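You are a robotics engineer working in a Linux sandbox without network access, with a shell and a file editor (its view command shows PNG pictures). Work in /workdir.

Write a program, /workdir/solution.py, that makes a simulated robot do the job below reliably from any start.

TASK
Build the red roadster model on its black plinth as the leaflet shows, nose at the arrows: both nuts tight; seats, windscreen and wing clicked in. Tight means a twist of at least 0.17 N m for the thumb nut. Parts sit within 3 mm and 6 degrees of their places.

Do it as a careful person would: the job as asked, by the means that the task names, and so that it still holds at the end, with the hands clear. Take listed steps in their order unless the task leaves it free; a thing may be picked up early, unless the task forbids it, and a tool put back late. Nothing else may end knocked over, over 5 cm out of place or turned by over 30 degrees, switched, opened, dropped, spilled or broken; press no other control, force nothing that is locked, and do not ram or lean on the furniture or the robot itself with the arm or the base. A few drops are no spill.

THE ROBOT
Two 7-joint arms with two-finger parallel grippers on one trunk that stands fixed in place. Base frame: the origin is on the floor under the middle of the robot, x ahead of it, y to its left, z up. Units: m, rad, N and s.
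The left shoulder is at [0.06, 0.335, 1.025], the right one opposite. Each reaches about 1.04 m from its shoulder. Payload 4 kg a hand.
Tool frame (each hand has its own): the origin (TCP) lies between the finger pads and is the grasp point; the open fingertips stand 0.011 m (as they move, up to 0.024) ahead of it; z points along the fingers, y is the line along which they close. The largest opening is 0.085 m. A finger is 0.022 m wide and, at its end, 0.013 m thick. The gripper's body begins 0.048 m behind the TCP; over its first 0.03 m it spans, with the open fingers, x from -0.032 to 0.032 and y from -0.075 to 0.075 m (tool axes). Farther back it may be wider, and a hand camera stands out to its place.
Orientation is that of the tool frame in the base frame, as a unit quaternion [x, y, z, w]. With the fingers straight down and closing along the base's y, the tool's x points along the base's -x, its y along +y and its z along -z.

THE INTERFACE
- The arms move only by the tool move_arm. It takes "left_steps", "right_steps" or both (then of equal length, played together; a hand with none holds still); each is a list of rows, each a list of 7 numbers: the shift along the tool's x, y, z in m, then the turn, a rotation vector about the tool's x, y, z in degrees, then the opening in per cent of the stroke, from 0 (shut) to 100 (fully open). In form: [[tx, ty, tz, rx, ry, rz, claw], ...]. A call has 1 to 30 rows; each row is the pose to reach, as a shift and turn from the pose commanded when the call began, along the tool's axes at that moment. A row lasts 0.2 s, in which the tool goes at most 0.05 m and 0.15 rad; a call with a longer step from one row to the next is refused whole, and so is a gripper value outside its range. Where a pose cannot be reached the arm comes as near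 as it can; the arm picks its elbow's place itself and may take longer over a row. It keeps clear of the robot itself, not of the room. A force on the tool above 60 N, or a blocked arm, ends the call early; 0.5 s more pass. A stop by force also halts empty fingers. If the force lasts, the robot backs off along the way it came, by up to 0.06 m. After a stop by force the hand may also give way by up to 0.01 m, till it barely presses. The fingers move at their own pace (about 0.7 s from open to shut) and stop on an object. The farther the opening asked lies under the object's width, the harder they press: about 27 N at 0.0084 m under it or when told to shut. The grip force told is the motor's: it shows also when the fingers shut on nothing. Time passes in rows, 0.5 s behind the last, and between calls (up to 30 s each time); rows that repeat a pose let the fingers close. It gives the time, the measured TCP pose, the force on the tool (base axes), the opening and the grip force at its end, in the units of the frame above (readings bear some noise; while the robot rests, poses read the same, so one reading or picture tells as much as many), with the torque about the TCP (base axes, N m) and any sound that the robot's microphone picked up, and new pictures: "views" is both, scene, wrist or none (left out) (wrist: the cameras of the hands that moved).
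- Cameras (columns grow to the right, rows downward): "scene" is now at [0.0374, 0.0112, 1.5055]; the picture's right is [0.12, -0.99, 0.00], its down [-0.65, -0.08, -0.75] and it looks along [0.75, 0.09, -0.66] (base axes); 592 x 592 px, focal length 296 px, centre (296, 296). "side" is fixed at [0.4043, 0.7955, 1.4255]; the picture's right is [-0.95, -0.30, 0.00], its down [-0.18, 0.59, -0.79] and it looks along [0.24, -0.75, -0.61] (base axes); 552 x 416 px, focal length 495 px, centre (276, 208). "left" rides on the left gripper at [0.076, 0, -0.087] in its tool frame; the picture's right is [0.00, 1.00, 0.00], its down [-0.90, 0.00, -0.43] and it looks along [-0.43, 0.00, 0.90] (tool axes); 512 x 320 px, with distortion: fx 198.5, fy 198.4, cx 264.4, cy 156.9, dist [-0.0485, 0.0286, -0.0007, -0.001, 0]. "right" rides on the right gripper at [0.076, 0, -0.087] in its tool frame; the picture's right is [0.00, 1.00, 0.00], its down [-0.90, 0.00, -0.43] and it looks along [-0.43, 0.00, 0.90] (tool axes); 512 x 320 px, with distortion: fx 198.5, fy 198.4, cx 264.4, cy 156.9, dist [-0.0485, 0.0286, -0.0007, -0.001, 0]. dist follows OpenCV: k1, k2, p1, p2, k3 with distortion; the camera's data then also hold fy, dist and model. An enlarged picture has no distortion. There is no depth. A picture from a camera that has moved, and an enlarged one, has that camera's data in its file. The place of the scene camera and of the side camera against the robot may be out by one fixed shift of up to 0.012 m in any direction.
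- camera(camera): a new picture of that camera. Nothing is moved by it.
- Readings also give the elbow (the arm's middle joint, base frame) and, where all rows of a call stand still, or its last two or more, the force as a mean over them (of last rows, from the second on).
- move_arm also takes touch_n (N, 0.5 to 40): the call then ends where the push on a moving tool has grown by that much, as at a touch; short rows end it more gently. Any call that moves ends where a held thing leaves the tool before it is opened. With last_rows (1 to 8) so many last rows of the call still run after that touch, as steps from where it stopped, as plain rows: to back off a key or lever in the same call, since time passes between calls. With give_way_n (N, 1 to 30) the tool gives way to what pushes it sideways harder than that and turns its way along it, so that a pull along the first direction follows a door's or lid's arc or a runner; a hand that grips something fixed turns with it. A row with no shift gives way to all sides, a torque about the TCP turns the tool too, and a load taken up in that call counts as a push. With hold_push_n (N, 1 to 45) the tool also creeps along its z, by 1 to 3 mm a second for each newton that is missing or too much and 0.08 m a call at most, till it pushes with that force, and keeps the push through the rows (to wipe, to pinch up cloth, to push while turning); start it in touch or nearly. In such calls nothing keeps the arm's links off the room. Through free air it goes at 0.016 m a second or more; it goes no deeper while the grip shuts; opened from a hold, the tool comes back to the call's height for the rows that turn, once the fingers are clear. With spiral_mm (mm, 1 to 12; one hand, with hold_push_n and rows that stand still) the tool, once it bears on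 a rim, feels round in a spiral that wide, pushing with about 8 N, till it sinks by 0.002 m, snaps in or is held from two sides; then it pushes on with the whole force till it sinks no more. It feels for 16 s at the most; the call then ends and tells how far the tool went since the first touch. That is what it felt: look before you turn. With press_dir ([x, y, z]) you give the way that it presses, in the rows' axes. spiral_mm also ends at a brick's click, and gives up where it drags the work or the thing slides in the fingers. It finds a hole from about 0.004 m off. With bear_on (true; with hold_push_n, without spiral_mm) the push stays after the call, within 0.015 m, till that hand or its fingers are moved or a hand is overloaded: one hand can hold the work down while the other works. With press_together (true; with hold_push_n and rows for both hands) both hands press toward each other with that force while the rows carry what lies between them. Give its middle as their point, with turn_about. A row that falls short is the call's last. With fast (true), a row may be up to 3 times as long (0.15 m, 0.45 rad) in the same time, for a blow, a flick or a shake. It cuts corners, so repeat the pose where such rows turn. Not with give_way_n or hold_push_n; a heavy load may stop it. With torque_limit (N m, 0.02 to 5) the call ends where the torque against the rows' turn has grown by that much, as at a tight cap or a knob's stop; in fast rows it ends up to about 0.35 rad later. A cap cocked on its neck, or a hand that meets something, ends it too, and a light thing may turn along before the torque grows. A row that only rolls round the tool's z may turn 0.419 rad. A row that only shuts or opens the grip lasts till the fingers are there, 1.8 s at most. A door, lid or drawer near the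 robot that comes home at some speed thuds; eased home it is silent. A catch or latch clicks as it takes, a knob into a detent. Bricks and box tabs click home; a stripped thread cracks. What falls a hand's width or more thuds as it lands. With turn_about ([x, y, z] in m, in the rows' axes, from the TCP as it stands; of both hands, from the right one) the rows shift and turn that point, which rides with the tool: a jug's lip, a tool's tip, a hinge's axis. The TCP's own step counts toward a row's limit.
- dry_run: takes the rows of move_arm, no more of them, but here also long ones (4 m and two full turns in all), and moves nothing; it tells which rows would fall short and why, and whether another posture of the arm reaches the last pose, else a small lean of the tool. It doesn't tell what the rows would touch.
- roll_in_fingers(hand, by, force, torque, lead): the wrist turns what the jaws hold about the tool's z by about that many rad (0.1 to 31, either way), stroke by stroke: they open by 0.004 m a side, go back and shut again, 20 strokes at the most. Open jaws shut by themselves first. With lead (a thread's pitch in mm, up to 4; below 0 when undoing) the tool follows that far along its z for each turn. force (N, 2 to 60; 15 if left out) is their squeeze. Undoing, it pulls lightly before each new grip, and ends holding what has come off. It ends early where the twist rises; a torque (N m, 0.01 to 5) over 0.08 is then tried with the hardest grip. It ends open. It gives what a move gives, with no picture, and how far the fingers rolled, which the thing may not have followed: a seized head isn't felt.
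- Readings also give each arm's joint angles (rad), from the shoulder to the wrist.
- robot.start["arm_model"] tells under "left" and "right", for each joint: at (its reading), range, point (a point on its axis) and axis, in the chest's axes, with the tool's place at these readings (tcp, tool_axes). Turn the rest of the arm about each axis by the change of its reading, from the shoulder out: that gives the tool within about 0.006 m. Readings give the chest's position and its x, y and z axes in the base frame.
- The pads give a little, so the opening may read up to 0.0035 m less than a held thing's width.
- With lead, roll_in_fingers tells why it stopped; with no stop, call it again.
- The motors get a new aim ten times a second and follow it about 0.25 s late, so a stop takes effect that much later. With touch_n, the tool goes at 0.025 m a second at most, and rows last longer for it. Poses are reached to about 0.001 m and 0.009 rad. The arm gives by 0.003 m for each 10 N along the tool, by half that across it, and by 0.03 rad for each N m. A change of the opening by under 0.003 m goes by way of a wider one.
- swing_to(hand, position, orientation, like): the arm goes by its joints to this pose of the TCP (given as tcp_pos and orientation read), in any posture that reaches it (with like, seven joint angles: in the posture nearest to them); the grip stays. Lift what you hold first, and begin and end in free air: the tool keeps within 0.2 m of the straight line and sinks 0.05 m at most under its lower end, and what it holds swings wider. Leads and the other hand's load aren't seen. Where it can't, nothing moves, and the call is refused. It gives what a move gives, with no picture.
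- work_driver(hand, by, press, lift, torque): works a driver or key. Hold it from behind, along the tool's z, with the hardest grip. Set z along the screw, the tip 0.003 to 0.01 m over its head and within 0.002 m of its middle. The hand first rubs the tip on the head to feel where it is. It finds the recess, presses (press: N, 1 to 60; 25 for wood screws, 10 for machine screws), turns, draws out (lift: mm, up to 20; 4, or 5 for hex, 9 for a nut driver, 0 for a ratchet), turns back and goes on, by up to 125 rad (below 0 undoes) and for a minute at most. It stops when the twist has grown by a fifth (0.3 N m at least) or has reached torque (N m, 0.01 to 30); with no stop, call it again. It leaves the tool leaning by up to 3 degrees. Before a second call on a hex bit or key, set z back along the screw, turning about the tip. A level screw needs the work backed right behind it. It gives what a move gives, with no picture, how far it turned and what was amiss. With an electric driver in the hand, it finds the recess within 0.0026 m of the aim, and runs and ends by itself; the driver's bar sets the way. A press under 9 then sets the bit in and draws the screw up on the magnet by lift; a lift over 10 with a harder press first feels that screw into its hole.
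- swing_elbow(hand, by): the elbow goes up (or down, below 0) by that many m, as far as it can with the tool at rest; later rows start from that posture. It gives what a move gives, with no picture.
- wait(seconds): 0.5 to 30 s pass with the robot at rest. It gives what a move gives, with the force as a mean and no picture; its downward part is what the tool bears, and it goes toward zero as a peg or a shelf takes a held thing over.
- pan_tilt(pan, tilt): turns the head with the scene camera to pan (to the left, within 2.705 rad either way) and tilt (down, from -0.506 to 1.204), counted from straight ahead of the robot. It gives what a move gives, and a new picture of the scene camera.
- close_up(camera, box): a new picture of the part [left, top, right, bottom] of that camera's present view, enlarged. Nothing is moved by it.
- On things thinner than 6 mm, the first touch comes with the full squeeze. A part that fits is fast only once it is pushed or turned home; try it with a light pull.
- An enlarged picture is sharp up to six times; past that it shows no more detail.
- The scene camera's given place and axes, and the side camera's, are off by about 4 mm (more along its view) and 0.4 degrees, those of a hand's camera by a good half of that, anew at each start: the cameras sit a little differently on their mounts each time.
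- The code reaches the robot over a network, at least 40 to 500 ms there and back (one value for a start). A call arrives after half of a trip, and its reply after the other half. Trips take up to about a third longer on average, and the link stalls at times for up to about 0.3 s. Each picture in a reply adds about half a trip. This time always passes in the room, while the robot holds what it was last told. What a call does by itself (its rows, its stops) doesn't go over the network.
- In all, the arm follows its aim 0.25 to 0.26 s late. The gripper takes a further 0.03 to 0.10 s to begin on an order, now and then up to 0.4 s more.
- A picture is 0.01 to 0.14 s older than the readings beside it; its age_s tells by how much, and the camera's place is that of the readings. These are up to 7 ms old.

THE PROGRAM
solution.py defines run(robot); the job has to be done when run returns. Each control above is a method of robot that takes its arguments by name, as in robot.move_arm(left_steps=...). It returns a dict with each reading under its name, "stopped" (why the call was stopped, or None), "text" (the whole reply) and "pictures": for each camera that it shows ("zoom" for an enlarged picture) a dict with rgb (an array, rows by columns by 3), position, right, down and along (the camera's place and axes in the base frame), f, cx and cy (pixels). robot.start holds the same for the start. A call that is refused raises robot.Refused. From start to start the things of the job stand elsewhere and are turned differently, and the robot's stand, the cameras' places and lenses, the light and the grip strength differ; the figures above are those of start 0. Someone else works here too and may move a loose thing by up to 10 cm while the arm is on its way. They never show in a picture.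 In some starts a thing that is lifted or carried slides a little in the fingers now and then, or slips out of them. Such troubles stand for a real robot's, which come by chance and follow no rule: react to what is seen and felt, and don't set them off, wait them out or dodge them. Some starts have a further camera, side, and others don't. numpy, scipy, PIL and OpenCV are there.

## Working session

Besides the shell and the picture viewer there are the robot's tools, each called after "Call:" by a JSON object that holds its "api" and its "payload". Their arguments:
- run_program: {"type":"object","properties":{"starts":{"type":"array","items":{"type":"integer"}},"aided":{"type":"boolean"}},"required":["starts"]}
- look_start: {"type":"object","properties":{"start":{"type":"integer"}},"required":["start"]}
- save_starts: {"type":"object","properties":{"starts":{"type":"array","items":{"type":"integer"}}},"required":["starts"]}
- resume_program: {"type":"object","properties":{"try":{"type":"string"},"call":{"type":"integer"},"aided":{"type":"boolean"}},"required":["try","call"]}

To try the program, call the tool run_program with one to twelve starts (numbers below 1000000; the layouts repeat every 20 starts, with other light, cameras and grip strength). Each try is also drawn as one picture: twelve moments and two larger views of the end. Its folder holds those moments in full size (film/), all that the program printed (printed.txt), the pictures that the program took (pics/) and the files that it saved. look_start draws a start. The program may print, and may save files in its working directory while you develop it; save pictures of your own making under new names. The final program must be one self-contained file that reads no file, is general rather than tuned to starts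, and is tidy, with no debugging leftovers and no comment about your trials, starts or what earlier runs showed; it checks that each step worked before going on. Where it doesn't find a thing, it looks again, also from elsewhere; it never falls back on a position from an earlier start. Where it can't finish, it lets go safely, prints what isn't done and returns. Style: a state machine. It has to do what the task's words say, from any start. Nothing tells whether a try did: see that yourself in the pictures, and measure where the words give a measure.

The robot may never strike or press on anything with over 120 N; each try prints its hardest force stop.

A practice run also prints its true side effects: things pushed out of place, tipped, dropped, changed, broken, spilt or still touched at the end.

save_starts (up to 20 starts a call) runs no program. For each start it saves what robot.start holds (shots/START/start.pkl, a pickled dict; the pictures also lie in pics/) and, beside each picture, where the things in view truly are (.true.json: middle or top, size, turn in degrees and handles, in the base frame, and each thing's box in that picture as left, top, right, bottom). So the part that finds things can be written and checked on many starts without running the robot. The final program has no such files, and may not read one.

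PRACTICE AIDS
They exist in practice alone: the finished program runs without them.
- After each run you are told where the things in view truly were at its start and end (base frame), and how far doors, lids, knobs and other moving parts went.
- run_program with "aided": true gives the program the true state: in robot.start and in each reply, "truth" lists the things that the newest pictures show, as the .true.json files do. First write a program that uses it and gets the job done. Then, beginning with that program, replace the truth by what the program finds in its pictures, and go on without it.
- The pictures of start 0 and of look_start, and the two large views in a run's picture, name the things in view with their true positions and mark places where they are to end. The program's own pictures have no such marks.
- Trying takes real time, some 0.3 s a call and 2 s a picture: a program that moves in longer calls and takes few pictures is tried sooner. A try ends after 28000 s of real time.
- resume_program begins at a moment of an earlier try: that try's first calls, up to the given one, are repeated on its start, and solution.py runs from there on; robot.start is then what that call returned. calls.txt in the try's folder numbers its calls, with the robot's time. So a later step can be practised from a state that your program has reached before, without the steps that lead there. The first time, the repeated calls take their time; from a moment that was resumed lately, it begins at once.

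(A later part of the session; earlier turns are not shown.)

Call:
{"api": "run_program", "payload": {"starts": [142,143,144,145,146,147,148,149,150,151,152,153]}}

```text
start 142: the program ran to its end; ended at 1545 s after 650 calls; force stops 0; side effects: none; picture: runs/022_start142/film.png
truly, at the start (base frame, m): model floor pan middle [0.743, 0.04, 0.764], turned -90.0 degrees; model wheel set middle [0.606, 0.394, 0.77], turned -90.0 degrees; model wheel set middle [0.766, 0.394, 0.77], turned -90.0 degrees; model centre console middle [0.629, -0.21, 0.761], turned -90.0 degrees; model dashboard middle [0.733, -0.176, 0.769], turned -90.0 degrees; model bonnet middle [0.563, 0.29, 0.763], turned -90.0 degrees; model rear deck middle [0.656, 0.29, 0.763], turned -90.0 degrees; left model flank middle [0.836, 0.208, 0.773], turned -90.0 degrees; right model flank middle [0.838, -0.128, 0.773], turned -90.0 degrees; model roll hoop middle [0.746, 0.29, 0.768], turned -90.0 degrees; model seat middle [0.559, -0.185, 0.774], turned -90.0 degrees; model seat middle [0.559, -0.253, 0.774], turned -90.0 degrees; thumb nut middle [0.556, -0.32, 0.753], turned -90.0 degrees; thumb nut middle [0.618, -0.32, 0.753], turned -90.0 degrees; model windscreen middle [0.733, -0.246, 0.766], turned -90.0 degrees; model rear wing middle [0.733, -0.315, 0.765], turned -90.0 degrees
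truly, at the end (base frame, m): model floor pan middle [0.597, 0.041, 0.782], turned -90.0 degrees; model wheel set middle [0.598, 0.133, 0.782], turned -90.0 degrees; model wheel set middle [0.597, -0.047, 0.782], turned -90.0 degrees; model centre console middle [0.597, 0.033, 0.783], turned -90.0 degrees; model dashboard middle [0.597, 0.064, 0.791], turned -90.0 degrees; model bonnet middle [0.597, 0.13, 0.806], turned -90.0 degrees; model rear deck middle [0.596, -0.052, 0.806], turned -90.0 degrees; left model flank middle [0.55, 0.04, 0.795], turned -90.0 degrees; right model flank middle [0.644, 0.04, 0.795], turned -90.0 degrees; model roll hoop middle [0.596, -0.006, 0.821], turned -90.0 degrees; model seat middle [0.621, 0.021, 0.797], turned -90.0 degrees; model seat middle [0.573, 0.021, 0.797], turned -90.0 degrees; thumb nut middle [0.597, -0.026, 0.826], turned -89.0 degrees; thumb nut middle [0.597, 0.108, 0.826], turned -92.0 degrees; model windscreen middle [0.597, 0.06, 0.822], turned -90.0 degrees; model rear wing middle [0.596, -0.086, 0.822], turned -90.0 degrees
rear deck: the fingers don't get to it
The roadster is built.

start 143: the program ran to its end; ended at 1678 s after 651 calls; force stops 0; side effects: none; picture: runs/022_start143/film.png
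truly, at the start (base frame, m): model floor pan middle [0.743, 0.04, 0.764], turned -90.0 degrees; model wheel set middle [0.606, 0.394, 0.77], turned -90.0 degrees; model wheel set middle [0.766, 0.394, 0.77], turned -90.0 degrees; model centre console middle [0.629, -0.21, 0.761], turned -90.0 degrees; model dashboard middle [0.733, -0.176, 0.769], turned -90.0 degrees; model bonnet middle [0.563, 0.29, 0.763], turned -90.0 degrees; model rear deck middle [0.656, 0.29, 0.763], turned -90.0 degrees; left model flank middle [0.836, 0.208, 0.773], turned -90.0 degrees; right model flank middle [0.838, -0.128, 0.773], turned -90.0 degrees; model roll hoop middle [0.746, 0.29, 0.768], turned -90.0 degrees; model seat middle [0.559, -0.185, 0.774], turned -90.0 degrees; model seat middle [0.559, -0.253, 0.774], turned -90.0 degrees; thumb nut middle [0.556, -0.32, 0.753], turned -90.0 degrees; thumb nut middle [0.618, -0.32, 0.753], turned -90.0 degrees; model windscreen middle [0.733, -0.246, 0.766], turned -90.0 degrees; model rear wing middle [0.733, -0.315, 0.765], turned -90.0 degrees
truly, at the end (base frame, m): model floor pan middle [0.598, 0.041, 0.782], turned -90.0 degrees; model wheel set middle [0.598, 0.133, 0.782], turned -90.0 degrees; model wheel set middle [0.599, -0.047, 0.782], turned -90.0 degrees; model centre console middle [0.598, 0.033, 0.783], turned -90.0 degrees; model dashboard middle [0.597, 0.064, 0.791], turned -90.0 degrees; model bonnet middle [0.598, 0.131, 0.806], turned -90.0 degrees; model rear deck middle [0.598, -0.052, 0.806], turned -90.0 degrees; left model flank middle [0.551, 0.041, 0.795], turned -90.0 degrees; right model flank middle [0.645, 0.041, 0.795], turned -90.0 degrees; model roll hoop middle [0.598, -0.005,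 0.821], turned -90.0 degrees; model seat middle [0.622, 0.021, 0.797], turned -90.0 degrees; model seat middle [0.574, 0.021, 0.797], turned -90.0 degrees; thumb nut middle [0.597, -0.027, 0.826], turned -77.0 degrees; thumb nut middle [0.597, 0.107, 0.826], turned -77.0 degrees; model windscreen middle [0.597, 0.061, 0.822], turned -90.0 degrees; model rear wing middle [0.598, -0.086, 0.822], turned -90.0 degrees
front wheel set: the fingers don't hold it
bonnet: it has left the fingers
The roadster is built.

start 144: the program ran to its end; ended at 1521 s after 631 calls; force stops 0; side effects: none; picture: runs/022_start144/film.png
truly, at the start (base frame, m): model floor pan middle [0.743, 0.04, 0.764], turned -90.0 degrees; model wheel set middle [0.606, 0.394, 0.77], turned -90.0 degrees; model wheel set middle [0.766, 0.394, 0.77], turned -90.0 degrees; model centre console middle [0.629, -0.21, 0.761], turned -90.0 degrees; model dashboard middle [0.733, -0.176, 0.769], turned -90.0 degrees; model bonnet middle [0.563, 0.29, 0.763], turned -90.0 degrees; model rear deck middle [0.656, 0.29, 0.763], turned -90.0 degrees; left model flank middle [0.836, 0.208, 0.773], turned -90.0 degrees; right model flank middle [0.838, -0.128, 0.773], turned -90.0 degrees; model roll hoop middle [0.746, 0.29, 0.768], turned -90.0 degrees; model seat middle [0.559, -0.185, 0.774], turned -90.0 degrees; model seat middle [0.559, -0.253, 0.774], turned -90.0 degrees; thumb nut middle [0.556, -0.32, 0.753], turned -90.0 degrees; thumb nut middle [0.618, -0.32, 0.753], turned -90.0 degrees; model windscreen middle [0.733, -0.246, 0.766], turned -90.0 degrees; model rear wing middle [0.733, -0.315, 0.765], turned -90.0 degrees
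truly, at the end (base frame, m): model floor pan middle [0.598, 0.041, 0.782], turned -90.0 degrees; model wheel set middle [0.599, 0.133, 0.782], turned -90.0 degrees; model wheel set middle [0.598, -0.048, 0.782], turned -90.0 degrees; model centre console middle [0.598, 0.033, 0.783], turned -90.0 degrees; model dashboard middle [0.598, 0.064, 0.791], turned -90.0 degrees; model bonnet middle [0.598, 0.131, 0.806], turned -90.0 degrees; model rear deck middle [0.598, -0.053, 0.806], turned -90.0 degrees; left model flank middle [0.551, 0.04, 0.795], turned -90.0 degrees; right model flank middle [0.645, 0.041, 0.795], turned -90.0 degrees; model roll hoop middle [0.598, -0.007, 0.821], turned -90.0 degrees; model seat middle [0.622, 0.021, 0.797], turned -90.0 degrees; model seat middle [0.574, 0.021, 0.797], turned -90.0 degrees; thumb nut middle [0.597, -0.027, 0.826], turned -73.0 degrees; thumb nut middle [0.597, 0.107, 0.826], turned -70.0 degrees; model windscreen middle [0.598, 0.061, 0.822], turned -90.0 degrees; model rear wing middle [0.598, -0.087, 0.822], turned -90.0 degrees
floor pan: it isn't where it was
The roadster is built.

start 145: the program ran to its end; ended at 1519 s after 608 calls; force stops 0; side effects: none; picture: runs/022_start145/film.png
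truly, at the start (base frame, m): model floor pan middle [0.743, 0.04, 0.764], turned -90.0 degrees; model wheel set middle [0.606, 0.394, 0.77], turned -90.0 degrees; model wheel set middle [0.766, 0.394, 0.77], turned -90.0 degrees; model centre console middle [0.629, -0.21, 0.761], turned -90.0 degrees; model dashboard middle [0.733, -0.176, 0.769], turned -90.0 degrees; model bonnet middle [0.563, 0.29, 0.763], turned -90.0 degrees; model rear deck middle [0.656, 0.29, 0.763], turned -90.0 degrees; left model flank middle [0.836, 0.208, 0.773], turned -90.0 degrees; right model flank middle [0.838, -0.128, 0.773], turned -90.0 degrees; model roll hoop middle [0.746, 0.29, 0.768], turned -90.0 degrees; model seat middle [0.559, -0.185, 0.774], turned -90.0 degrees; model seat middle [0.559, -0.253, 0.774], turned -90.0 degrees; thumb nut middle [0.556, -0.32, 0.753], turned -90.0 degrees; thumb nut middle [0.618, -0.32, 0.753], turned -90.0 degrees; model windscreen middle [0.733, -0.246, 0.766], turned -90.0 degrees; model rear wing middle [0.733, -0.315, 0.765], turned -90.0 degrees
truly, at the end (base frame, m): model floor pan middle [0.598, 0.041, 0.782], turned -90.0 degrees; model wheel set middle [0.598, -0.047, 0.782], turned -90.0 degrees; model wheel set middle [0.598, 0.133, 0.782], turned -90.0 degrees; model centre console middle [0.597, 0.033, 0.783], turned -90.0 degrees; model dashboard middle [0.598, 0.064, 0.791], turned -90.0 degrees; model bonnet middle [0.598, 0.131, 0.806], turned -90.0 degrees; model rear deck middle [0.598, -0.052, 0.806], turned -90.0 degrees; left model flank middle [0.551, 0.04, 0.795], turned -90.0 degrees; right model flank middle [0.645, 0.041, 0.795], turned -90.0 degrees; model roll hoop middle [0.598, -0.007, 0.821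], turned -90.0 degrees; model seat middle [0.622, 0.021, 0.797], turned -89.0 degrees; model seat middle [0.574, 0.021, 0.797], turned -90.0 degrees; thumb nut middle [0.597, -0.027, 0.826], turned -78.0 degrees; thumb nut middle [0.597, 0.107, 0.826], turned -77.0 degrees; model windscreen middle [0.598, 0.06, 0.822], turned -90.0 degrees; model rear wing middle [0.598, -0.086, 0.822], turned -90.0 degrees
The roadster is built.

start 146: the program ran to its end; ended at 1512 s after 643 calls; force stops 0; side effects: none; picture: runs/022_start146/film.png
truly, at the start (base frame, m): model floor pan middle [0.743, 0.04, 0.764], turned -90.0 degrees; model wheel set middle [0.606, 0.394, 0.77], turned -90.0 degrees; model wheel set middle [0.766, 0.394, 0.77], turned -90.0 degrees; model centre console middle [0.629, -0.21, 0.761], turned -90.0 degrees; model dashboard middle [0.733, -0.176, 0.769], turned -90.0 degrees; model bonnet middle [0.563, 0.29, 0.763], turned -90.0 degrees; model rear deck middle [0.656, 0.29, 0.763], turned -90.0 degrees; left model flank middle [0.836, 0.208, 0.773], turned -90.0 degrees; right model flank middle [0.838, -0.128, 0.773], turned -90.0 degrees; model roll hoop middle [0.746, 0.29, 0.768], turned -90.0 degrees; model seat middle [0.559, -0.185, 0.774], turned -90.0 degrees; model seat middle [0.559, -0.253, 0.774], turned -90.0 degrees; thumb nut middle [0.556, -0.32, 0.753], turned -90.0 degrees; thumb nut middle [0.618, -0.32, 0.753], turned -90.0 degrees; model windscreen middle [0.733, -0.246, 0.766], turned -90.0 degrees; model rear wing middle [0.733, -0.315, 0.765], turned -90.0 degrees
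truly, at the end (base frame, m): model floor pan middle [0.597, 0.04, 0.782], turned -90.0 degrees; model wheel set middle [0.598, -0.048, 0.782], turned -90.0 degrees; model wheel set middle [0.598, 0.132, 0.782], turned -90.0 degrees; model centre console middle [0.598, 0.032, 0.783], turned -91.0 degrees; model dashboard middle [0.598, 0.063, 0.791], turned -90.0 degrees; model bonnet middle [0.597, 0.13, 0.806], turned -90.0 degrees; model rear deck middle [0.597, -0.054, 0.806], turned -90.0 degrees; left model flank middle [0.55, 0.039, 0.795], turned -90.0 degrees; right model flank middle [0.645, 0.039, 0.795], turned -90.0 degrees; model roll hoop middle [0.596, -0.008, 0.821], turned -90.0 degrees; model seat middle [0.621, 0.02, 0.797], turned -90.0 degrees; model seat middle [0.573, 0.02, 0.797], turned -90.0 degrees; thumb nut middle [0.597, -0.028, 0.826], turned -78.0 degrees; thumb nut middle [0.597, 0.106, 0.826], turned -75.0 degrees; model windscreen middle [0.598, 0.059, 0.822], turned -90.0 degrees; model rear wing middle [0.597, -0.088, 0.822], turned -90.0 degrees
bonnet: it hasn't gone into its seat
The roadster is built.

start 147: the program ran to its end; ended at 1603 s after 629 calls; force stops 0; side effects: none; picture: runs/022_start147/film.png
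truly, at the start (base frame, m): model floor pan middle [0.743, 0.04, 0.764], turned -90.0 degrees; model wheel set middle [0.606, 0.394, 0.77], turned -90.0 degrees; model wheel set middle [0.766, 0.394, 0.77], turned -90.0 degrees; model centre console middle [0.629, -0.21, 0.761], turned -90.0 degrees; model dashboard middle [0.733, -0.176, 0.769], turned -90.0 degrees; model bonnet middle [0.563, 0.29, 0.763], turned -90.0 degrees; model rear deck middle [0.656, 0.29, 0.763], turned -90.0 degrees; left model flank middle [0.836, 0.208, 0.773], turned -90.0 degrees; right model flank middle [0.838, -0.128, 0.773], turned -90.0 degrees; model roll hoop middle [0.746, 0.29, 0.768], turned -90.0 degrees; model seat middle [0.559, -0.185, 0.774], turned -90.0 degrees; model seat middle [0.559, -0.253, 0.774], turned -90.0 degrees; thumb nut middle [0.556, -0.32, 0.753], turned -90.0 degrees; thumb nut middle [0.618, -0.32, 0.753], turned -90.0 degrees; model windscreen middle [0.733, -0.246, 0.766], turned -90.0 degrees; model rear wing middle [0.733, -0.315, 0.765], turned -90.0 degrees
truly, at the end (base frame, m): model floor pan middle [0.597, 0.041, 0.782], turned -90.0 degrees; model wheel set middle [0.597, 0.132, 0.782], turned -90.0 degrees; model wheel set middle [0.597, -0.048, 0.782], turned -90.0 degrees; model centre console middle [0.597, 0.033, 0.783], turned -90.0 degrees; model dashboard middle [0.596, 0.064, 0.791], turned -90.0 degrees; model bonnet middle [0.596, 0.13, 0.806], turned -90.0 degrees; model rear deck middle [0.596, -0.053, 0.806], turned -90.0 degrees; left model flank middle [0.55, 0.041, 0.795], turned -90.0 degrees; right model flank middle [0.644, 0.04, 0.795], turned -90.0 degrees; model roll hoop middle [0.596, -0.007, 0.821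], turned -90.0 degrees; model seat middle [0.621, 0.021, 0.797], turned -90.0 degrees; model seat middle [0.573, 0.021, 0.797], turned -90.0 degrees; thumb nut middle [0.596, -0.027, 0.826], turned -80.0 degrees; thumb nut middle [0.596, 0.107, 0.826], turned -90.0 degrees; model windscreen middle [0.596, 0.061, 0.822], turned -90.0 degrees; model rear wing middle [0.597, -0.087, 0.822], turned -90.0 degrees
right seat: it isn't where it was
The roadster is built.

start 148: the program ran to its end; ended at 1546 s after 629 calls; force stops 0; side effects: none; picture: runs/022_start148/film.png
truly, at the start (base frame, m): model floor pan middle [0.743, 0.04, 0.764], turned -90.0 degrees; model wheel set middle [0.606, 0.394, 0.77], turned -90.0 degrees; model wheel set middle [0.766, 0.394, 0.77], turned -90.0 degrees; model centre console middle [0.629, -0.21, 0.761], turned -90.0 degrees; model dashboard middle [0.733, -0.176, 0.769], turned -90.0 degrees; model bonnet middle [0.563, 0.29, 0.763], turned -90.0 degrees; model rear deck middle [0.656, 0.29, 0.763], turned -90.0 degrees; left model flank middle [0.836, 0.208, 0.773], turned -90.0 degrees; right model flank middle [0.838, -0.128, 0.773], turned -90.0 degrees; model roll hoop middle [0.746, 0.29, 0.768], turned -90.0 degrees; model seat middle [0.559, -0.185, 0.774], turned -90.0 degrees; model seat middle [0.559, -0.253, 0.774], turned -90.0 degrees; thumb nut middle [0.556, -0.32, 0.753], turned -90.0 degrees; thumb nut middle [0.618, -0.32, 0.753], turned -90.0 degrees; model windscreen middle [0.733, -0.246, 0.766], turned -90.0 degrees; model rear wing middle [0.733, -0.315, 0.765], turned -90.0 degrees
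truly, at the end (base frame, m): model floor pan middle [0.598, 0.039, 0.782], turned -90.0 degrees; model wheel set middle [0.598, -0.049, 0.782], turned -90.0 degrees; model wheel set middle [0.599, 0.131, 0.782], turned -90.0 degrees; model centre console middle [0.598, 0.031, 0.783], turned -91.0 degrees; model dashboard middle [0.598, 0.062, 0.791], turned -90.0 degrees; model bonnet middle [0.598, 0.129, 0.806], turned -91.0 degrees; model rear deck middle [0.597, -0.054, 0.806], turned -90.0 degrees; left model flank middle [0.551, 0.04, 0.795], turned -90.0 degrees; right model flank middle [0.645, 0.039, 0.795], turned -90.0 degrees; model roll hoop middle [0.598, -0.008, 0.821], turned -90.0 degrees; model seat middle [0.573, 0.02, 0.797], turned -90.0 degrees; model seat middle [0.621, 0.019, 0.797], turned -90.0 degrees; thumb nut middle [0.597, -0.028, 0.826], turned -76.0 degrees; thumb nut middle [0.597, 0.106, 0.826], turned -77.0 degrees; model windscreen middle [0.598, 0.059, 0.822], turned -90.0 degrees; model rear wing middle [0.597, -0.088, 0.822], turned -90.0 degrees
front wheel set: the fingers don't get to it
The roadster is built.

start 149: the program ran to its end; ended at 1605 s after 599 calls; force stops 0; side effects: none; picture: runs/022_start149/film.png
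truly, at the start (base frame, m): model floor pan middle [0.743, 0.04, 0.764], turned -90.0 degrees; model wheel set middle [0.606, 0.394, 0.77], turned -90.0 degrees; model wheel set middle [0.766, 0.394, 0.77], turned -90.0 degrees; model centre console middle [0.629, -0.21, 0.761], turned -90.0 degrees; model dashboard middle [0.733, -0.176, 0.769], turned -90.0 degrees; model bonnet middle [0.563, 0.29, 0.763], turned -90.0 degrees; model rear deck middle [0.656, 0.29, 0.763], turned -90.0 degrees; left model flank middle [0.836, 0.208, 0.773], turned -90.0 degrees; right model flank middle [0.838, -0.128, 0.773], turned -90.0 degrees; model roll hoop middle [0.746, 0.29, 0.768], turned -90.0 degrees; model seat middle [0.559, -0.185, 0.774], turned -90.0 degrees; model seat middle [0.559, -0.253, 0.774], turned -90.0 degrees; thumb nut middle [0.556, -0.32, 0.753], turned -90.0 degrees; thumb nut middle [0.618, -0.32, 0.753], turned -90.0 degrees; model windscreen middle [0.733, -0.246, 0.766], turned -90.0 degrees; model rear wing middle [0.733, -0.315, 0.765], turned -90.0 degrees
truly, at the end (base frame, m): model floor pan middle [0.597, 0.04, 0.782], turned -90.0 degrees; model wheel set middle [0.597, 0.132, 0.782], turned -90.0 degrees; model wheel set middle [0.596, -0.048, 0.782], turned -90.0 degrees; model centre console middle [0.597, 0.033, 0.783], turned -90.0 degrees; model dashboard middle [0.597, 0.064, 0.791], turned -90.0 degrees; model bonnet middle [0.598, 0.131, 0.806], turned -90.0 degrees; model rear deck middle [0.597, -0.053, 0.806], turned -90.0 degrees; left model flank middle [0.55, 0.04, 0.795], turned -90.0 degrees; right model flank middle [0.644, 0.04, 0.795], turned -90.0 degrees; model roll hoop middle [0.597, -0.007, 0.821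], turned -90.0 degrees; model seat middle [0.573, 0.021, 0.797], turned -90.0 degrees; model seat middle [0.621, 0.021, 0.797], turned -90.0 degrees; thumb nut middle [0.597, -0.027, 0.826], turned -76.0 degrees; thumb nut middle [0.598, 0.107, 0.826], turned -72.0 degrees; model windscreen middle [0.597, 0.06, 0.822], turned -90.0 degrees; model rear wing middle [0.597, -0.087, 0.822], turned -90.0 degrees
The roadster is built.

start 150: the program did not end by itself; ended at 79 s after 61 calls; force stops 0; side effects: none; picture: runs/022_start150/film.png
truly, at the start (base frame, m): model floor pan middle [0.743, 0.04, 0.764], turned -90.0 degrees; model wheel set middle [0.606, 0.394, 0.77], turned -90.0 degrees; model wheel set middle [0.766, 0.394, 0.77], turned -90.0 degrees; model centre console middle [0.629, -0.21, 0.761], turned -90.0 degrees; model dashboard middle [0.733, -0.176, 0.769], turned -90.0 degrees; model bonnet middle [0.563, 0.29, 0.763], turned -90.0 degrees; model rear deck middle [0.656, 0.29, 0.763], turned -90.0 degrees; left model flank middle [0.836, 0.208, 0.773], turned -90.0 degrees; right model flank middle [0.838, -0.128, 0.773], turned -90.0 degrees; model roll hoop middle [0.746, 0.29, 0.768], turned -90.0 degrees; model seat middle [0.559, -0.185, 0.774], turned -90.0 degrees; model seat middle [0.559, -0.253, 0.774], turned -90.0 degrees; thumb nut middle [0.556, -0.32, 0.753], turned -90.0 degrees; thumb nut middle [0.618, -0.32, 0.753], turned -90.0 degrees; model windscreen middle [0.733, -0.246, 0.766], turned -90.0 degrees; model rear wing middle [0.733, -0.315, 0.765], turned -90.0 degrees
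truly, at the end (base frame, m): model floor pan middle [0.743, 0.04, 0.764], turned -90.0 degrees; model wheel set middle [0.606, 0.394, 0.77], turned -90.0 degrees; model wheel set middle [0.766, 0.394, 0.77], turned -90.0 degrees; model centre console middle [0.629, -0.21, 0.761], turned -90.0 degrees; model dashboard middle [0.733, -0.176, 0.769], turned -90.0 degrees; model bonnet middle [0.563, 0.29, 0.763], turned -90.0 degrees; model rear deck middle [0.656, 0.29, 0.763], turned -90.0 degrees; left model flank middle [0.836, 0.208, 0.773], turned -90.0 degrees; right model flank middle [0.838, -0.128, 0.773], turned -90.0 degrees; model roll hoop middle [0.746, 0.29, 0.768], turned -90.0 degrees; model seat middle [0.559, -0.185, 0.774], turned -90.0 degrees; model seat middle [0.559, -0.253, 0.774], turned -90.0 degrees; thumb nut middle [0.556, -0.32, 0.753], turned -90.0 degrees; thumb nut middle [0.618, -0.32, 0.753], turned -90.0 degrees; model windscreen middle [0.733, -0.246, 0.766], turned -90.0 degrees; model rear wing middle [0.733, -0.315, 0.765], turned -90.0 degrees

start 151: the program ran to its end; ended at 1517 s after 603 calls; force stops 0; side effects: none; picture: runs/022_start151/film.png
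truly, at the start (base frame, m): model floor pan middle [0.743, 0.04, 0.764], turned -90.0 degrees; model wheel set middle [0.606, 0.394, 0.77], turned -90.0 degrees; model wheel set middle [0.766, 0.394, 0.77], turned -90.0 degrees; model centre console middle [0.629, -0.21, 0.761], turned -90.0 degrees; model dashboard middle [0.733, -0.176, 0.769], turned -90.0 degrees; model bonnet middle [0.563, 0.29, 0.763], turned -90.0 degrees; model rear deck middle [0.656, 0.29, 0.763], turned -90.0 degrees; left model flank middle [0.836, 0.208, 0.773], turned -90.0 degrees; right model flank middle [0.838, -0.128, 0.773], turned -90.0 degrees; model roll hoop middle [0.746, 0.29, 0.768], turned -90.0 degrees; model seat middle [0.559, -0.185, 0.774], turned -90.0 degrees; model seat middle [0.559, -0.253, 0.774], turned -90.0 degrees; thumb nut middle [0.556, -0.32, 0.753], turned -90.0 degrees; thumb nut middle [0.618, -0.32, 0.753], turned -90.0 degrees; model windscreen middle [0.733, -0.246, 0.766], turned -90.0 degrees; model rear wing middle [0.733, -0.315, 0.765], turned -90.0 degrees
truly, at the end (base frame, m): model floor pan middle [0.597, 0.041, 0.782], turned -90.0 degrees; model wheel set middle [0.597, 0.133, 0.782], turned -90.0 degrees; model wheel set middle [0.597, -0.047, 0.782], turned -90.0 degrees; model centre console middle [0.597, 0.033, 0.783], turned -90.0 degrees; model dashboard middle [0.597, 0.064, 0.791], turned -90.0 degrees; model bonnet middle [0.597, 0.131, 0.806], turned -90.0 degrees; model rear deck middle [0.597, -0.052, 0.806], turned -90.0 degrees; left model flank middle [0.55, 0.041, 0.795], turned -90.0 degrees; right model flank middle [0.644, 0.041, 0.795], turned -90.0 degrees; model roll hoop middle [0.597, -0.006, 0.821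], turned -90.0 degrees; model seat middle [0.621, 0.021, 0.797], turned -90.0 degrees; model seat middle [0.573, 0.021, 0.797], turned -90.0 degrees; thumb nut middle [0.597, -0.027, 0.826], turned -92.0 degrees; thumb nut middle [0.597, 0.107, 0.826], turned -92.0 degrees; model windscreen middle [0.597, 0.061, 0.822], turned -90.0 degrees; model rear wing middle [0.597, -0.086, 0.822], turned -90.0 degrees
The roadster is built.

start 152: the program ran to its end; ended at 1579 s after 593 calls; force stops 0; side effects: none; picture: runs/022_start152/film.png
truly, at the start (base frame, m): model floor pan middle [0.743, 0.04, 0.764], turned -90.0 degrees; model wheel set middle [0.606, 0.394, 0.77], turned -90.0 degrees; model wheel set middle [0.766, 0.394, 0.77], turned -90.0 degrees; model centre console middle [0.629, -0.21, 0.761], turned -90.0 degrees; model dashboard middle [0.733, -0.176, 0.769], turned -90.0 degrees; model bonnet middle [0.563, 0.29, 0.763], turned -90.0 degrees; model rear deck middle [0.656, 0.29, 0.763], turned -90.0 degrees; left model flank middle [0.836, 0.208, 0.773], turned -90.0 degrees; right model flank middle [0.838, -0.128, 0.773], turned -90.0 degrees; model roll hoop middle [0.746, 0.29, 0.768], turned -90.0 degrees; model seat middle [0.559, -0.185, 0.774], turned -90.0 degrees; model seat middle [0.559, -0.253, 0.774], turned -90.0 degrees; thumb nut middle [0.556, -0.32, 0.753], turned -90.0 degrees; thumb nut middle [0.618, -0.32, 0.753], turned -90.0 degrees; model windscreen middle [0.733, -0.246, 0.766], turned -90.0 degrees; model rear wing middle [0.733, -0.315, 0.765], turned -90.0 degrees
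truly, at the end (base frame, m): model floor pan middle [0.597, 0.041, 0.782], turned -90.0 degrees; model wheel set middle [0.598, 0.133, 0.782], turned -90.0 degrees; model wheel set middle [0.597, -0.047, 0.782], turned -90.0 degrees; model centre console middle [0.597, 0.033, 0.783], turned -90.0 degrees; model dashboard middle [0.597, 0.064, 0.791], turned -90.0 degrees; model bonnet middle [0.597, 0.13, 0.806], turned -90.0 degrees; model rear deck middle [0.597, -0.053, 0.806], turned -90.0 degrees; left model flank middle [0.55, 0.04, 0.795], turned -90.0 degrees; right model flank middle [0.644, 0.041, 0.795], turned -90.0 degrees; model roll hoop middle [0.597, -0.007, 0.821], turned -89.0 degrees; model seat middle [0.621, 0.021, 0.797], turned -90.0 degrees; model seat middle [0.573, 0.021, 0.797], turned -90.0 degrees; thumb nut middle [0.597, -0.027, 0.826], turned -78.0 degrees; thumb nut middle [0.597, 0.107, 0.826], turned -88.0 degrees; model windscreen middle [0.597, 0.061, 0.822], turned -89.0 degrees; model rear wing middle [0.597, -0.087, 0.822], turned -89.0 degrees
The roadster is built.

start 153: the program ran to its end; ended at 1534 s after 603 calls; force stops 0; side effects: none; picture: runs/022_start153/film.png
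truly, at the start (base frame, m): model floor pan middle [0.743, 0.04, 0.764], turned -90.0 degrees; model wheel set middle [0.606, 0.394, 0.77], turned -90.0 degrees; model wheel set middle [0.766, 0.394, 0.77], turned -90.0 degrees; model centre console middle [0.629, -0.21, 0.761], turned -90.0 degrees; model dashboard middle [0.733, -0.176, 0.769], turned -90.0 degrees; model bonnet middle [0.563, 0.29, 0.763], turned -90.0 degrees; model rear deck middle [0.656, 0.29, 0.763], turned -90.0 degrees; left model flank middle [0.836, 0.208, 0.773], turned -90.0 degrees; right model flank middle [0.838, -0.128, 0.773], turned -90.0 degrees; model roll hoop middle [0.746, 0.29, 0.768], turned -90.0 degrees; model seat middle [0.559, -0.185, 0.774], turned -90.0 degrees; model seat middle [0.559, -0.253, 0.774], turned -90.0 degrees; thumb nut middle [0.556, -0.32, 0.753], turned -90.0 degrees; thumb nut middle [0.618, -0.32, 0.753], turned -90.0 degrees; model windscreen middle [0.733, -0.246, 0.766], turned -90.0 degrees; model rear wing middle [0.733, -0.315, 0.765], turned -90.0 degrees
truly, at the end (base frame, m): model floor pan middle [0.598, 0.04, 0.782], turned -90.0 degrees; model wheel set middle [0.599, -0.048, 0.782], turned -90.0 degrees; model wheel set middle [0.599, 0.131, 0.782], turned -90.0 degrees; model centre console middle [0.598, 0.032, 0.783], turned -90.0 degrees; model dashboard middle [0.599, 0.063, 0.791], turned -90.0 degrees; model bonnet middle [0.598, 0.129, 0.806], turned -90.0 degrees; model rear deck middle [0.598, -0.053, 0.806], turned -90.0 degrees; left model flank middle [0.552, 0.039, 0.795], turned -90.0 degrees; right model flank middle [0.645, 0.039, 0.795], turned -90.0 degrees; model roll hoop middle [0.599, -0.008, 0.821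], turned -89.0 degrees; model seat middle [0.622, 0.02, 0.797], turned -90.0 degrees; model seat middle [0.574, 0.02, 0.797], turned -90.0 degrees; thumb nut middle [0.598, -0.028, 0.826], turned -95.0 degrees; thumb nut middle [0.598, 0.106, 0.826], turned -74.0 degrees; model windscreen middle [0.599, 0.06, 0.822], turned -90.0 degrees; model rear wing middle [0.598, -0.087, 0.822], turned -90.0 degrees
The roadster is built.
```

```bash
cd /workdir; ls runs/022_start153; cat runs/022_start153/printed.txt | tail -30; wc -l src/*.py; cat dev/stock.py
```

```text
calls.txt
film
film.png
pics
printed.txt
solution.py
The roadster is built.
   299 src/a_geometry.py
   242 src/b_parts.py
   280 src/c_vision.py
   272 src/d_robot.py
   207 src/e_kit.py
   260 src/f_search.py
   267 src/g_work.py
   318 src/h_eyes.py
   347 src/i_job.py
  2492 total
"""replays the head's stock-taking on the tiles of a run; prints time and memory"""
import sys,time,json,resource,tracemalloc; sys.path.insert(0,'/workdir/dev')
rss=lambda: resource.getrusage(resource.RUSAGE_SELF).ru_maxrss>>10
from plan2 import *
import off
from PIL import Image
cv2.setNumThreads(1)
print('imports',rss())
def tiles(run,first=45,last=75,f=(1200,1420)):
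    out=[]
    for j in sorted(glob.glob(run+'/pics/0*_zoom.json')):
        k=int(j.split('/')[-1][:3]); d=json.load(open(j))
        if first<=k<=last and d['position'][2]>1.4 and f[0]<d['f']<f[1]:
            d['rgb']=np.array(Image.open(j[:-4]+'png').convert('RGB')); out.append(d)
    return out
run='/workdir/runs/'+sys.argv[1]
job,w=world(0); print('world',rss())
d=pickle.load(open(glob.glob(run+'/f002*_0.pkl')[0],'rb'))
T=tiles(run); print(len(T))
cam=w.head.camera
for p in w.parts: p.forget()
w.stands.clear(); w.park=lambda arm: None
v,_=loadv(glob.glob(run+'/f002*_0.pkl')[0]); cam.mount.x=as_step(inverse(v.start)@w.plinth.pose@inverse(d['pose'])@v.pose)
v.joints[0][0].x=cam.mount.x
for reach in (4,2): align([Body(w.plinth.shape,w.plinth.pose)],[v],[v.joints[0][0]],reach)
cam.mount.x=v.joints[0][0].x
cam.look=lambda pts,detail: View(stitch(T),cam.mount)
TR=len(sys.argv)>2 and tracemalloc.start()
for name in ('stitch','colours','find_upright'):
    def wrap(fn,name=name):
        def g(*a):
            tracemalloc.reset_peak(); t0=time.time(); r=fn(*a); print(name,'now %d peak %d MB'%tuple(x>>20 for x in tracemalloc.get_traced_memory()),'%.1fs'%(time.time()-t0),'rss',rss()); return r
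        return g
    setattr(off,name,wrap(getattr(off,name)))
stitch=off.stitch
view=job.eyes.take_stock(); print(view.rgb.shape,'rss',rss())
for p in w.parts: print(p.name,p.known and p.centre.round(1),end='; ')
```

View /workdir/runs/022_start153/film.png

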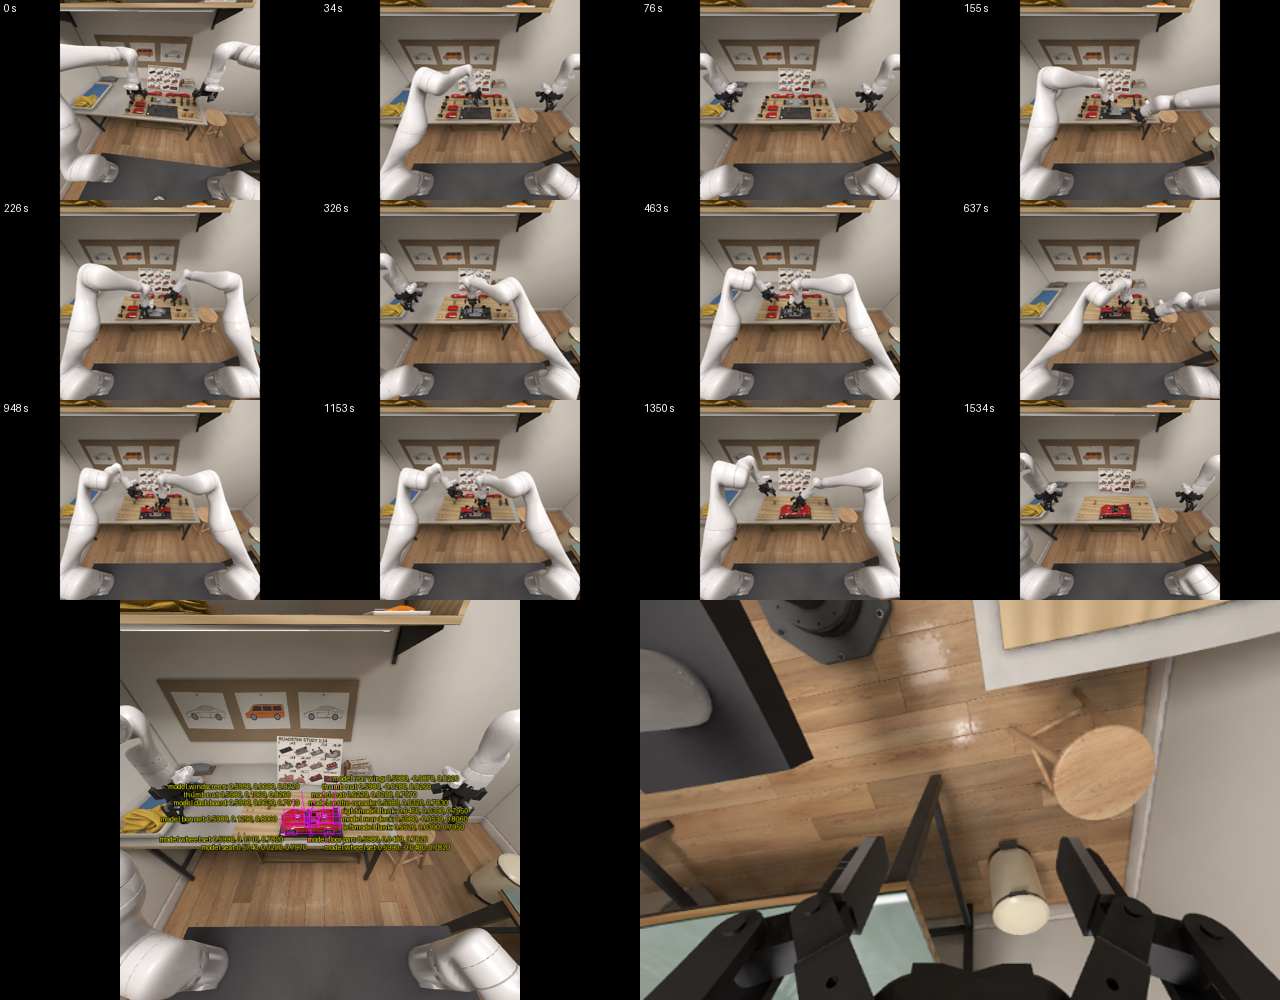

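```bash
cd /workdir; cat src/c_vision.py
```

```text
# ---------------------------------------------------------------------------------------------
# Pictures
# ---------------------------------------------------------------------------------------------

def camera_pose(picture):
    """The pose that the robot gives for a picture's camera: x right, y down, z ahead."""
    u, _, vt = np.linalg.svd(np.stack([picture[k] for k in ("right", "down", "along")], axis=1))
    return frame(u @ vt, 1000 * np.asarray(picture["position"], float))


def sample(image, uv):
    flat = uv.reshape(-1, 2).astype(np.float32)
    padded = np.vstack([flat, np.zeros((-len(flat) % 1000, 2), np.float32)]).reshape(-1, 1000, 2)
    values = cv2.remap(image, padded, None, cv2.INTER_LINEAR, borderMode=cv2.BORDER_CONSTANT)
    return values.reshape(padded.size // 2, -1)[:len(flat)].reshape(*uv.shape[:-1], -1)


def stitch(tiles):
    """One picture from overlapping close-ups of the same view, evened out in brightness."""
    if len(tiles) == 1:
        return tiles[0]
    f, size = max(tile["f"] for tile in tiles), np.array(tiles[0]["rgb"].shape[1::-1])
    centres = np.array([(tile["cx"], tile["cy"]) for tile in tiles])
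    scales = np.array([[f / tile["f"]] for tile in tiles])
    centre = (centres * scales).max(axis=0)
    whole = tuple(np.ceil(centre + ((size - centres) * scales).max(axis=0)).astype(int))
    ramps = [np.minimum(np.arange(n), np.arange(n)[::-1]).clip(0.01, 12) for n in size]
    feather = np.outer(ramps[1], ramps[0]).astype(np.float32)
    total, weights = np.zeros((*whole[::-1], 3), np.float32), np.zeros(whole[::-1], np.float32)
    for tile, own, scale in zip(tiles, centres, scales):
        warp = np.c_[scale * np.eye(2), centre - 0.5 - scale * (own - 0.5)]
        rgb = cv2.warpAffine(tile["rgb"].astype(np.float32), warp, whole, flags=cv2.INTER_CUBIC,
                             borderMode=cv2.BORDER_REPLICATE)
        weight = cv2.warpAffine(feather, warp, whole)
        both = (weight > 1) & (weights > 1)
        if both.any():
            rgb *= (total[both] / weights[both, None]).mean() / max(rgb[both].mean(), 1)
        total += rgb * weight[..., None]
        weights += weight
    gaps = weights < 1e-3
    rgb = total / np.maximum(weights, 1e-3)[..., None]
    nearest = distance_transform_edt(gaps, return_distances=False, return_indices=True)
    return dict(tiles[0], rgb=rgb[tuple(nearest)].clip(0), f=f, cx=centre[0], cy=centre[1])


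class Slack:
    """Small unknown steps along and about three axes, each expected within its spread."""

    def __init__(self, *spread):
        self.spread, self.x = np.maximum(spread, 0.001), np.zeros(6)


class Loose:
    """A pose known but for some slack; its joints are (slack, the frame that it counts in)."""

    def __init__(self, start, *joints):
        self.start, self.joints = start, list(joints)

    @property
    def pose(self):
        pose = self.start
        for slack, pivot in self.joints:
            pose = pivot @ step(slack.x) @ inverse(pivot) @ pose
        return pose

    def rates(self, points, gradients, slacks):
        """How fast points that ride along climb their gradients with each of some slacks."""
        rates = np.zeros((len(points), len(slacks), 6))
        for slack, pivot in self.joints:
            if slack in slacks:
                moments = np.radians(np.cross(points - pivot[:3, 3], gradients))
                rates[:, slacks.index(slack)] = np.c_[gradients @ pivot[:3, :3],
                                                      moments @ pivot[:3, :3]]
        return rates.reshape(len(points), -1)


class Body(Loose):
    """A shape to be fitted; a fit tells which edge points show, and the share that are met."""

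    def __init__(self, shape, start, *joints):
        super().__init__(start, *joints)
        self.shape, self.seen, self.score = shape, [], 0.0

    @property
    def count(self):
        return len(self.seen)

    @property
    def worth(self):
        """The score, marked down where few edge points show."""
        return self.score * self.count / (self.count + 10)


class View(Loose):
    """An enlarged picture. Its screens are the (shape, pose) that may hide what is looked for."""

    def __init__(self, picture, mount):
        given = camera_pose(picture)
        super().__init__(given, (mount, given))
        self.rgb, self.screens, self.maps, self.colours = picture["rgb"], [], {}, None
        self.f, self.centre = picture["f"], np.array([picture["cx"], picture["cy"]]) - 0.5
        self.limits = np.array(self.rgb.shape[1::-1]) - 1
        tones = cv2.GaussianBlur(np.log(self.rgb.astype(np.float32) + 25), (0, 0), 0.9)
        light = tones.mean(axis=2, keepdims=True)
        tones = light + 2 * (tones - light)
        self.slopes = [cv2.Sobel(tones, -1, dx, 1 - dx, scale=0.125) for dx in (1, 0)]
        self.grain = float(np.median(np.linalg.norm(self.slopes[0], axis=2)))

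    def pixels(self, local):
        """Where points given in the camera's frame show."""
        return local[..., :2] / np.maximum(local[..., 2:], 1.0) * self.f + self.centre

    def project(self, points):
        return self.pixels(carry(inverse(self.pose), points))

    def on_level(self, uv, height):
        """The points at a given height that show at some pixels."""
        uv, pose = np.asarray(uv, float), self.pose
        rays = np.concatenate([(uv - self.centre) / self.f, np.ones_like(uv[..., :1])], axis=-1)
        rays, eye = rays @ pose[:3, :3].T, pose[:3, 3]
        return eye + rays * (height - eye[2]) / np.minimum(rays[..., 2:], -1e-6)

    def shows(self, uv, margin=3):
        return np.all((uv >= margin) & (uv <= self.limits - margin), axis=-1)

    def edges(self, shape, pose, most=10000):
        """The edge points in this picture of a shape at a pose, thinned out to so many."""
        corners = self.project(carry(pose, shape.bounds))
        if np.any(corners.max(0) < 0) or np.any(corners.min(0) > self.limits):
            return shape.no_edges
        edges = shape.edges_seen(pose, self.pose[:3, 3], self.screens, most)
        return edges.pick(self.shows(self.project(carry(pose, edges.points))))

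    def trace(self, edges, pose):
        """The pixels of edge points, the directions across them, and how those go with a shift."""
        camera = self.pose
        to_camera = inverse(camera) @ pose
        local = carry(to_camera, edges.points)
        uv = self.pixels(local)
        along = unit(self.pixels(carry(to_camera, edges.points + 0.1 * edges.tangent)) - uv)
        across = along[:, ::-1] * [1, -1]
        gradients = np.c_[across, -(across * local[:, :2]).sum(1) / local[:, 2]]
        return uv, across, self.f / local[:, 2:] * gradients @ camera[:3, :3].T

    def strength(self, uv, across):
        """How strongly the picture changes across a direction, and not along it."""
        dx, dy = self.slopes if uv is None else (sample(slope, uv) for slope in self.slopes)
        nx, ny = across[..., :1], across[..., 1:]
        return np.maximum(np.linalg.norm(dx * nx + dy * ny, axis=-1)
                          - np.linalg.norm(dx * ny - dy * nx, axis=-1), 0)

    def clarity(self, strength):
        """An edge's strength as a figure from 0 to 1."""
        return strength ** 2 / (strength ** 2 + (0.035 + 1.5 * self.grain) ** 2)

    def edges_near(self, uv, across, reach):
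        """For each point, the offsets (px) and clarities of the best edges on a line across."""
        offsets = np.arange(-np.ceil(reach) - 1, np.ceil(reach) + 1.1, 0.5)
        line = uv[:, None] + offsets[:, None] * across[:, None]
        aside = 1.5 * across[:, None, ::-1] * [1, -1]
        level = np.mean([self.strength(line + k * aside, across[:, None]) for k in (-1, 1)], axis=0)
        before, here, after = level[:, :-4], level[:, 2:-2], level[:, 4:]
        peak = (here >= level[:, 1:-3]) & (here > level[:, 3:-1])
        finer = np.clip(0.5 * (after - before) / np.maximum(2 * here - before - after, 1e-9), -1, 1)
        best = np.argsort(-np.where(peak, here, 0), axis=1)[:, :5]
        return (np.take_along_axis(offsets[2:-2] + finer, best, 1),
                np.take_along_axis(np.where(peak, self.clarity(here), 0), best, 1))

    def edge_maps(self, slack):
        """For each of eight directions, the clearest edge within `slack` px of each pixel."""
        if "sharp" not in self.maps:
            ways = circle((0, 0, 0), 1, n=16)[:8, :2].astype(np.float32)
            self.maps["sharp"] = [(255 * self.clarity(self.strength(None, way))).astype(np.uint8)
                                  for way in ways]
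        if slack not in self.maps:
            disc = cv2.getStructuringElement(cv2.MORPH_ELLIPSE, (2 * slack + 1,) * 2)
            wide = (cv2.dilate(sharp, disc) for sharp in self.maps["sharp"])
            self.maps[slack] = np.stack([cv2.GaussianBlur(one, (0, 0), slack / 2) for one in wide])
        return self.maps[slack]

    def cells(self, poses, points):
        """The rows and columns at which some points of a thing show in each of many poses."""
        poses = (inverse(self.pose) @ poses).astype(np.float32)
        local = points.astype(np.float32) @ poses[:, :3, :3].swapaxes(1, 2) + poses[:, None, :3, 3]
        uv = np.rint(self.pixels(local)).clip(0, self.limits).astype(int)
        return uv[..., 1], uv[..., 0]

    def rate(self, edges, pose, poses, slack):
        """How well edges seen at one pose are met, within `slack` mm, at each of many near it."""
        _, across, gradients = self.trace(edges, pose)
        ways = np.rint(np.arctan2(across[:, 1], across[:, 0]) / np.pi * 8).astype(int) % 8
        scale = np.median(np.linalg.norm(gradients, axis=1))
        maps = self.edge_maps(int(np.clip(round(0.7 * slack * scale), 1, 8)))
        return np.concatenate([maps[(ways, *self.cells(some, edges.points))] @ edges.weight / 255
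                               for some in np.array_split(poses, len(poses) // 500 + 1)])


def align(bodies, views, slacks, reach):
    """Sets the slacks so that the bodies' edges lie on those within `reach` mm in the views."""
    spread = np.concatenate([slack.spread for slack in slacks])
    for wide in (reach, max(reach / 2.5, 0.8), 0.8):
        rows = []
        for (number, body), view in itertools.product(enumerate(bodies), views):
            pose = body.pose
            edges = view.edges(body.shape, pose)
            if len(edges.index) < 3:
                continue
            points = carry(pose, edges.points)
            uv, across, gradients = view.trace(edges, pose)
            scale = np.linalg.norm(gradients, axis=1)
            rates = body.rates(points, gradients, slacks) - view.rates(points, gradients, slacks)
            rows.append((*view.edges_near(uv, across, max(wide * np.median(scale), 3)), rates,
                         scale[:, None], edges.weight, edges.points, np.full(len(uv), number)))
        if not rows:
            return
        offsets, clarity, rates, scale, weight, seen, owner = map(np.concatenate, zip(*rows))
        x = np.concatenate([slack.x for slack in slacks])
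        noise, misses = np.hypot(0.15 * scale, 0.5), offsets
        for blur in np.geomspace(wide / 1.6, wide / 5, 8):
            belief = clarity * np.exp(-0.5 * (misses / np.hypot(blur * scale, 0.5)) ** 2)
            belief *= 0.1 * weight[:, None] / noise ** 2 / (belief.sum(1, keepdims=True) + 0.15)
            change = np.linalg.solve((rates.T * belief.sum(1)) @ rates + np.diag(spread ** -2.0),
                                     rates.T @ (belief * offsets).sum(1) - x / spread ** 2)
            misses = offsets - (rates @ change)[:, None]
        for slack, six in zip(slacks, (x + change).reshape(-1, 6)):
            slack.x = six
    met = (clarity * np.exp(-0.5 * (misses / (2 * noise)) ** 2)).max(axis=1)
    for number, body in enumerate(bodies):
        own = owner == number
        body.seen, body.score = seen[own], met[own] @ weight[own] / max(weight[own].sum(), 1)


def fit_near(shape, views, pose, spread, pivot, reach=2.0):
    """Fits a shape close to a given pose; `spread` counts in the frame `pivot`."""
    slack = Slack(*spread)
    body = Body(shape, pose, (slack, pivot))
    align([body], views, [slack], reach)
    return body


def fit_around(shape, views, pose, spread, pivot, leeway, gain=1.04):
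    """Like fit_near, but takes a step up to `leeway` where that betters the fit by `gain`."""
    near = fit_near(shape, views, pose, spread, pivot)
    lever = np.linalg.norm(carry(inverse(pivot) @ pose, shape.skin), axis=1).mean()
    spans = np.array(leeway, float) * np.repeat([1, np.radians(lever)], 3)
    slack = max(1.2, (np.prod(2 * spans[spans > 0]) / 12000) ** (1 / np.count_nonzero(spans)))
    steps = np.array(list(itertools.product(*(
        np.linspace(-limit, limit, 2 * int(np.ceil(span / slack)) + 1)
        for limit, span in zip(leeway, spans)))))
    moves = np.tile(np.eye(4), (len(steps), 1, 1))
    moves[:, :3, :3] = Rotation.from_rotvec(steps[:, 3:], degrees=True).as_matrix()
    moves[:, :3, 3] = steps[:, :3]
    poses, ratings = pivot @ moves @ inverse(pivot) @ pose, np.zeros(len(moves))
    for view in views:
        edges = view.edges(shape, pose, 250)
        if len(edges.index) >= 10:
            ratings += view.rate(edges, pose, poses, slack)
    far = best_fit(
        fit_near(shape, views, start, spread, start @ inverse(pose) @ pivot, max(2.0, slack))
        for start in distinct(poses, ratings, shape, 3, 2.5))
    return far if far.worth > gain * near.worth else near


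def best_fit(fits):
    return max(fits, key=lambda fit: fit.worth)


def distinct(poses, ratings, shape, count, distance):
    """The best rated poses that lie some distance from each other."""
    marks = shape.centre + np.vstack([np.diag(shape.size), -np.diag(shape.size)]) / 2
    order = np.argsort(-ratings)[:2000]
    places = marks @ poses[order, :3, :3].swapaxes(1, 2) + poses[order, None, :3, 3]
    chosen = []
    while len(order) and len(chosen) < count:
        chosen.append(poses[order[0]])
        far = np.linalg.norm(places - places[0], axis=2).max(axis=1) > distance
        order, places = order[far], places[far]
    return chosen
```

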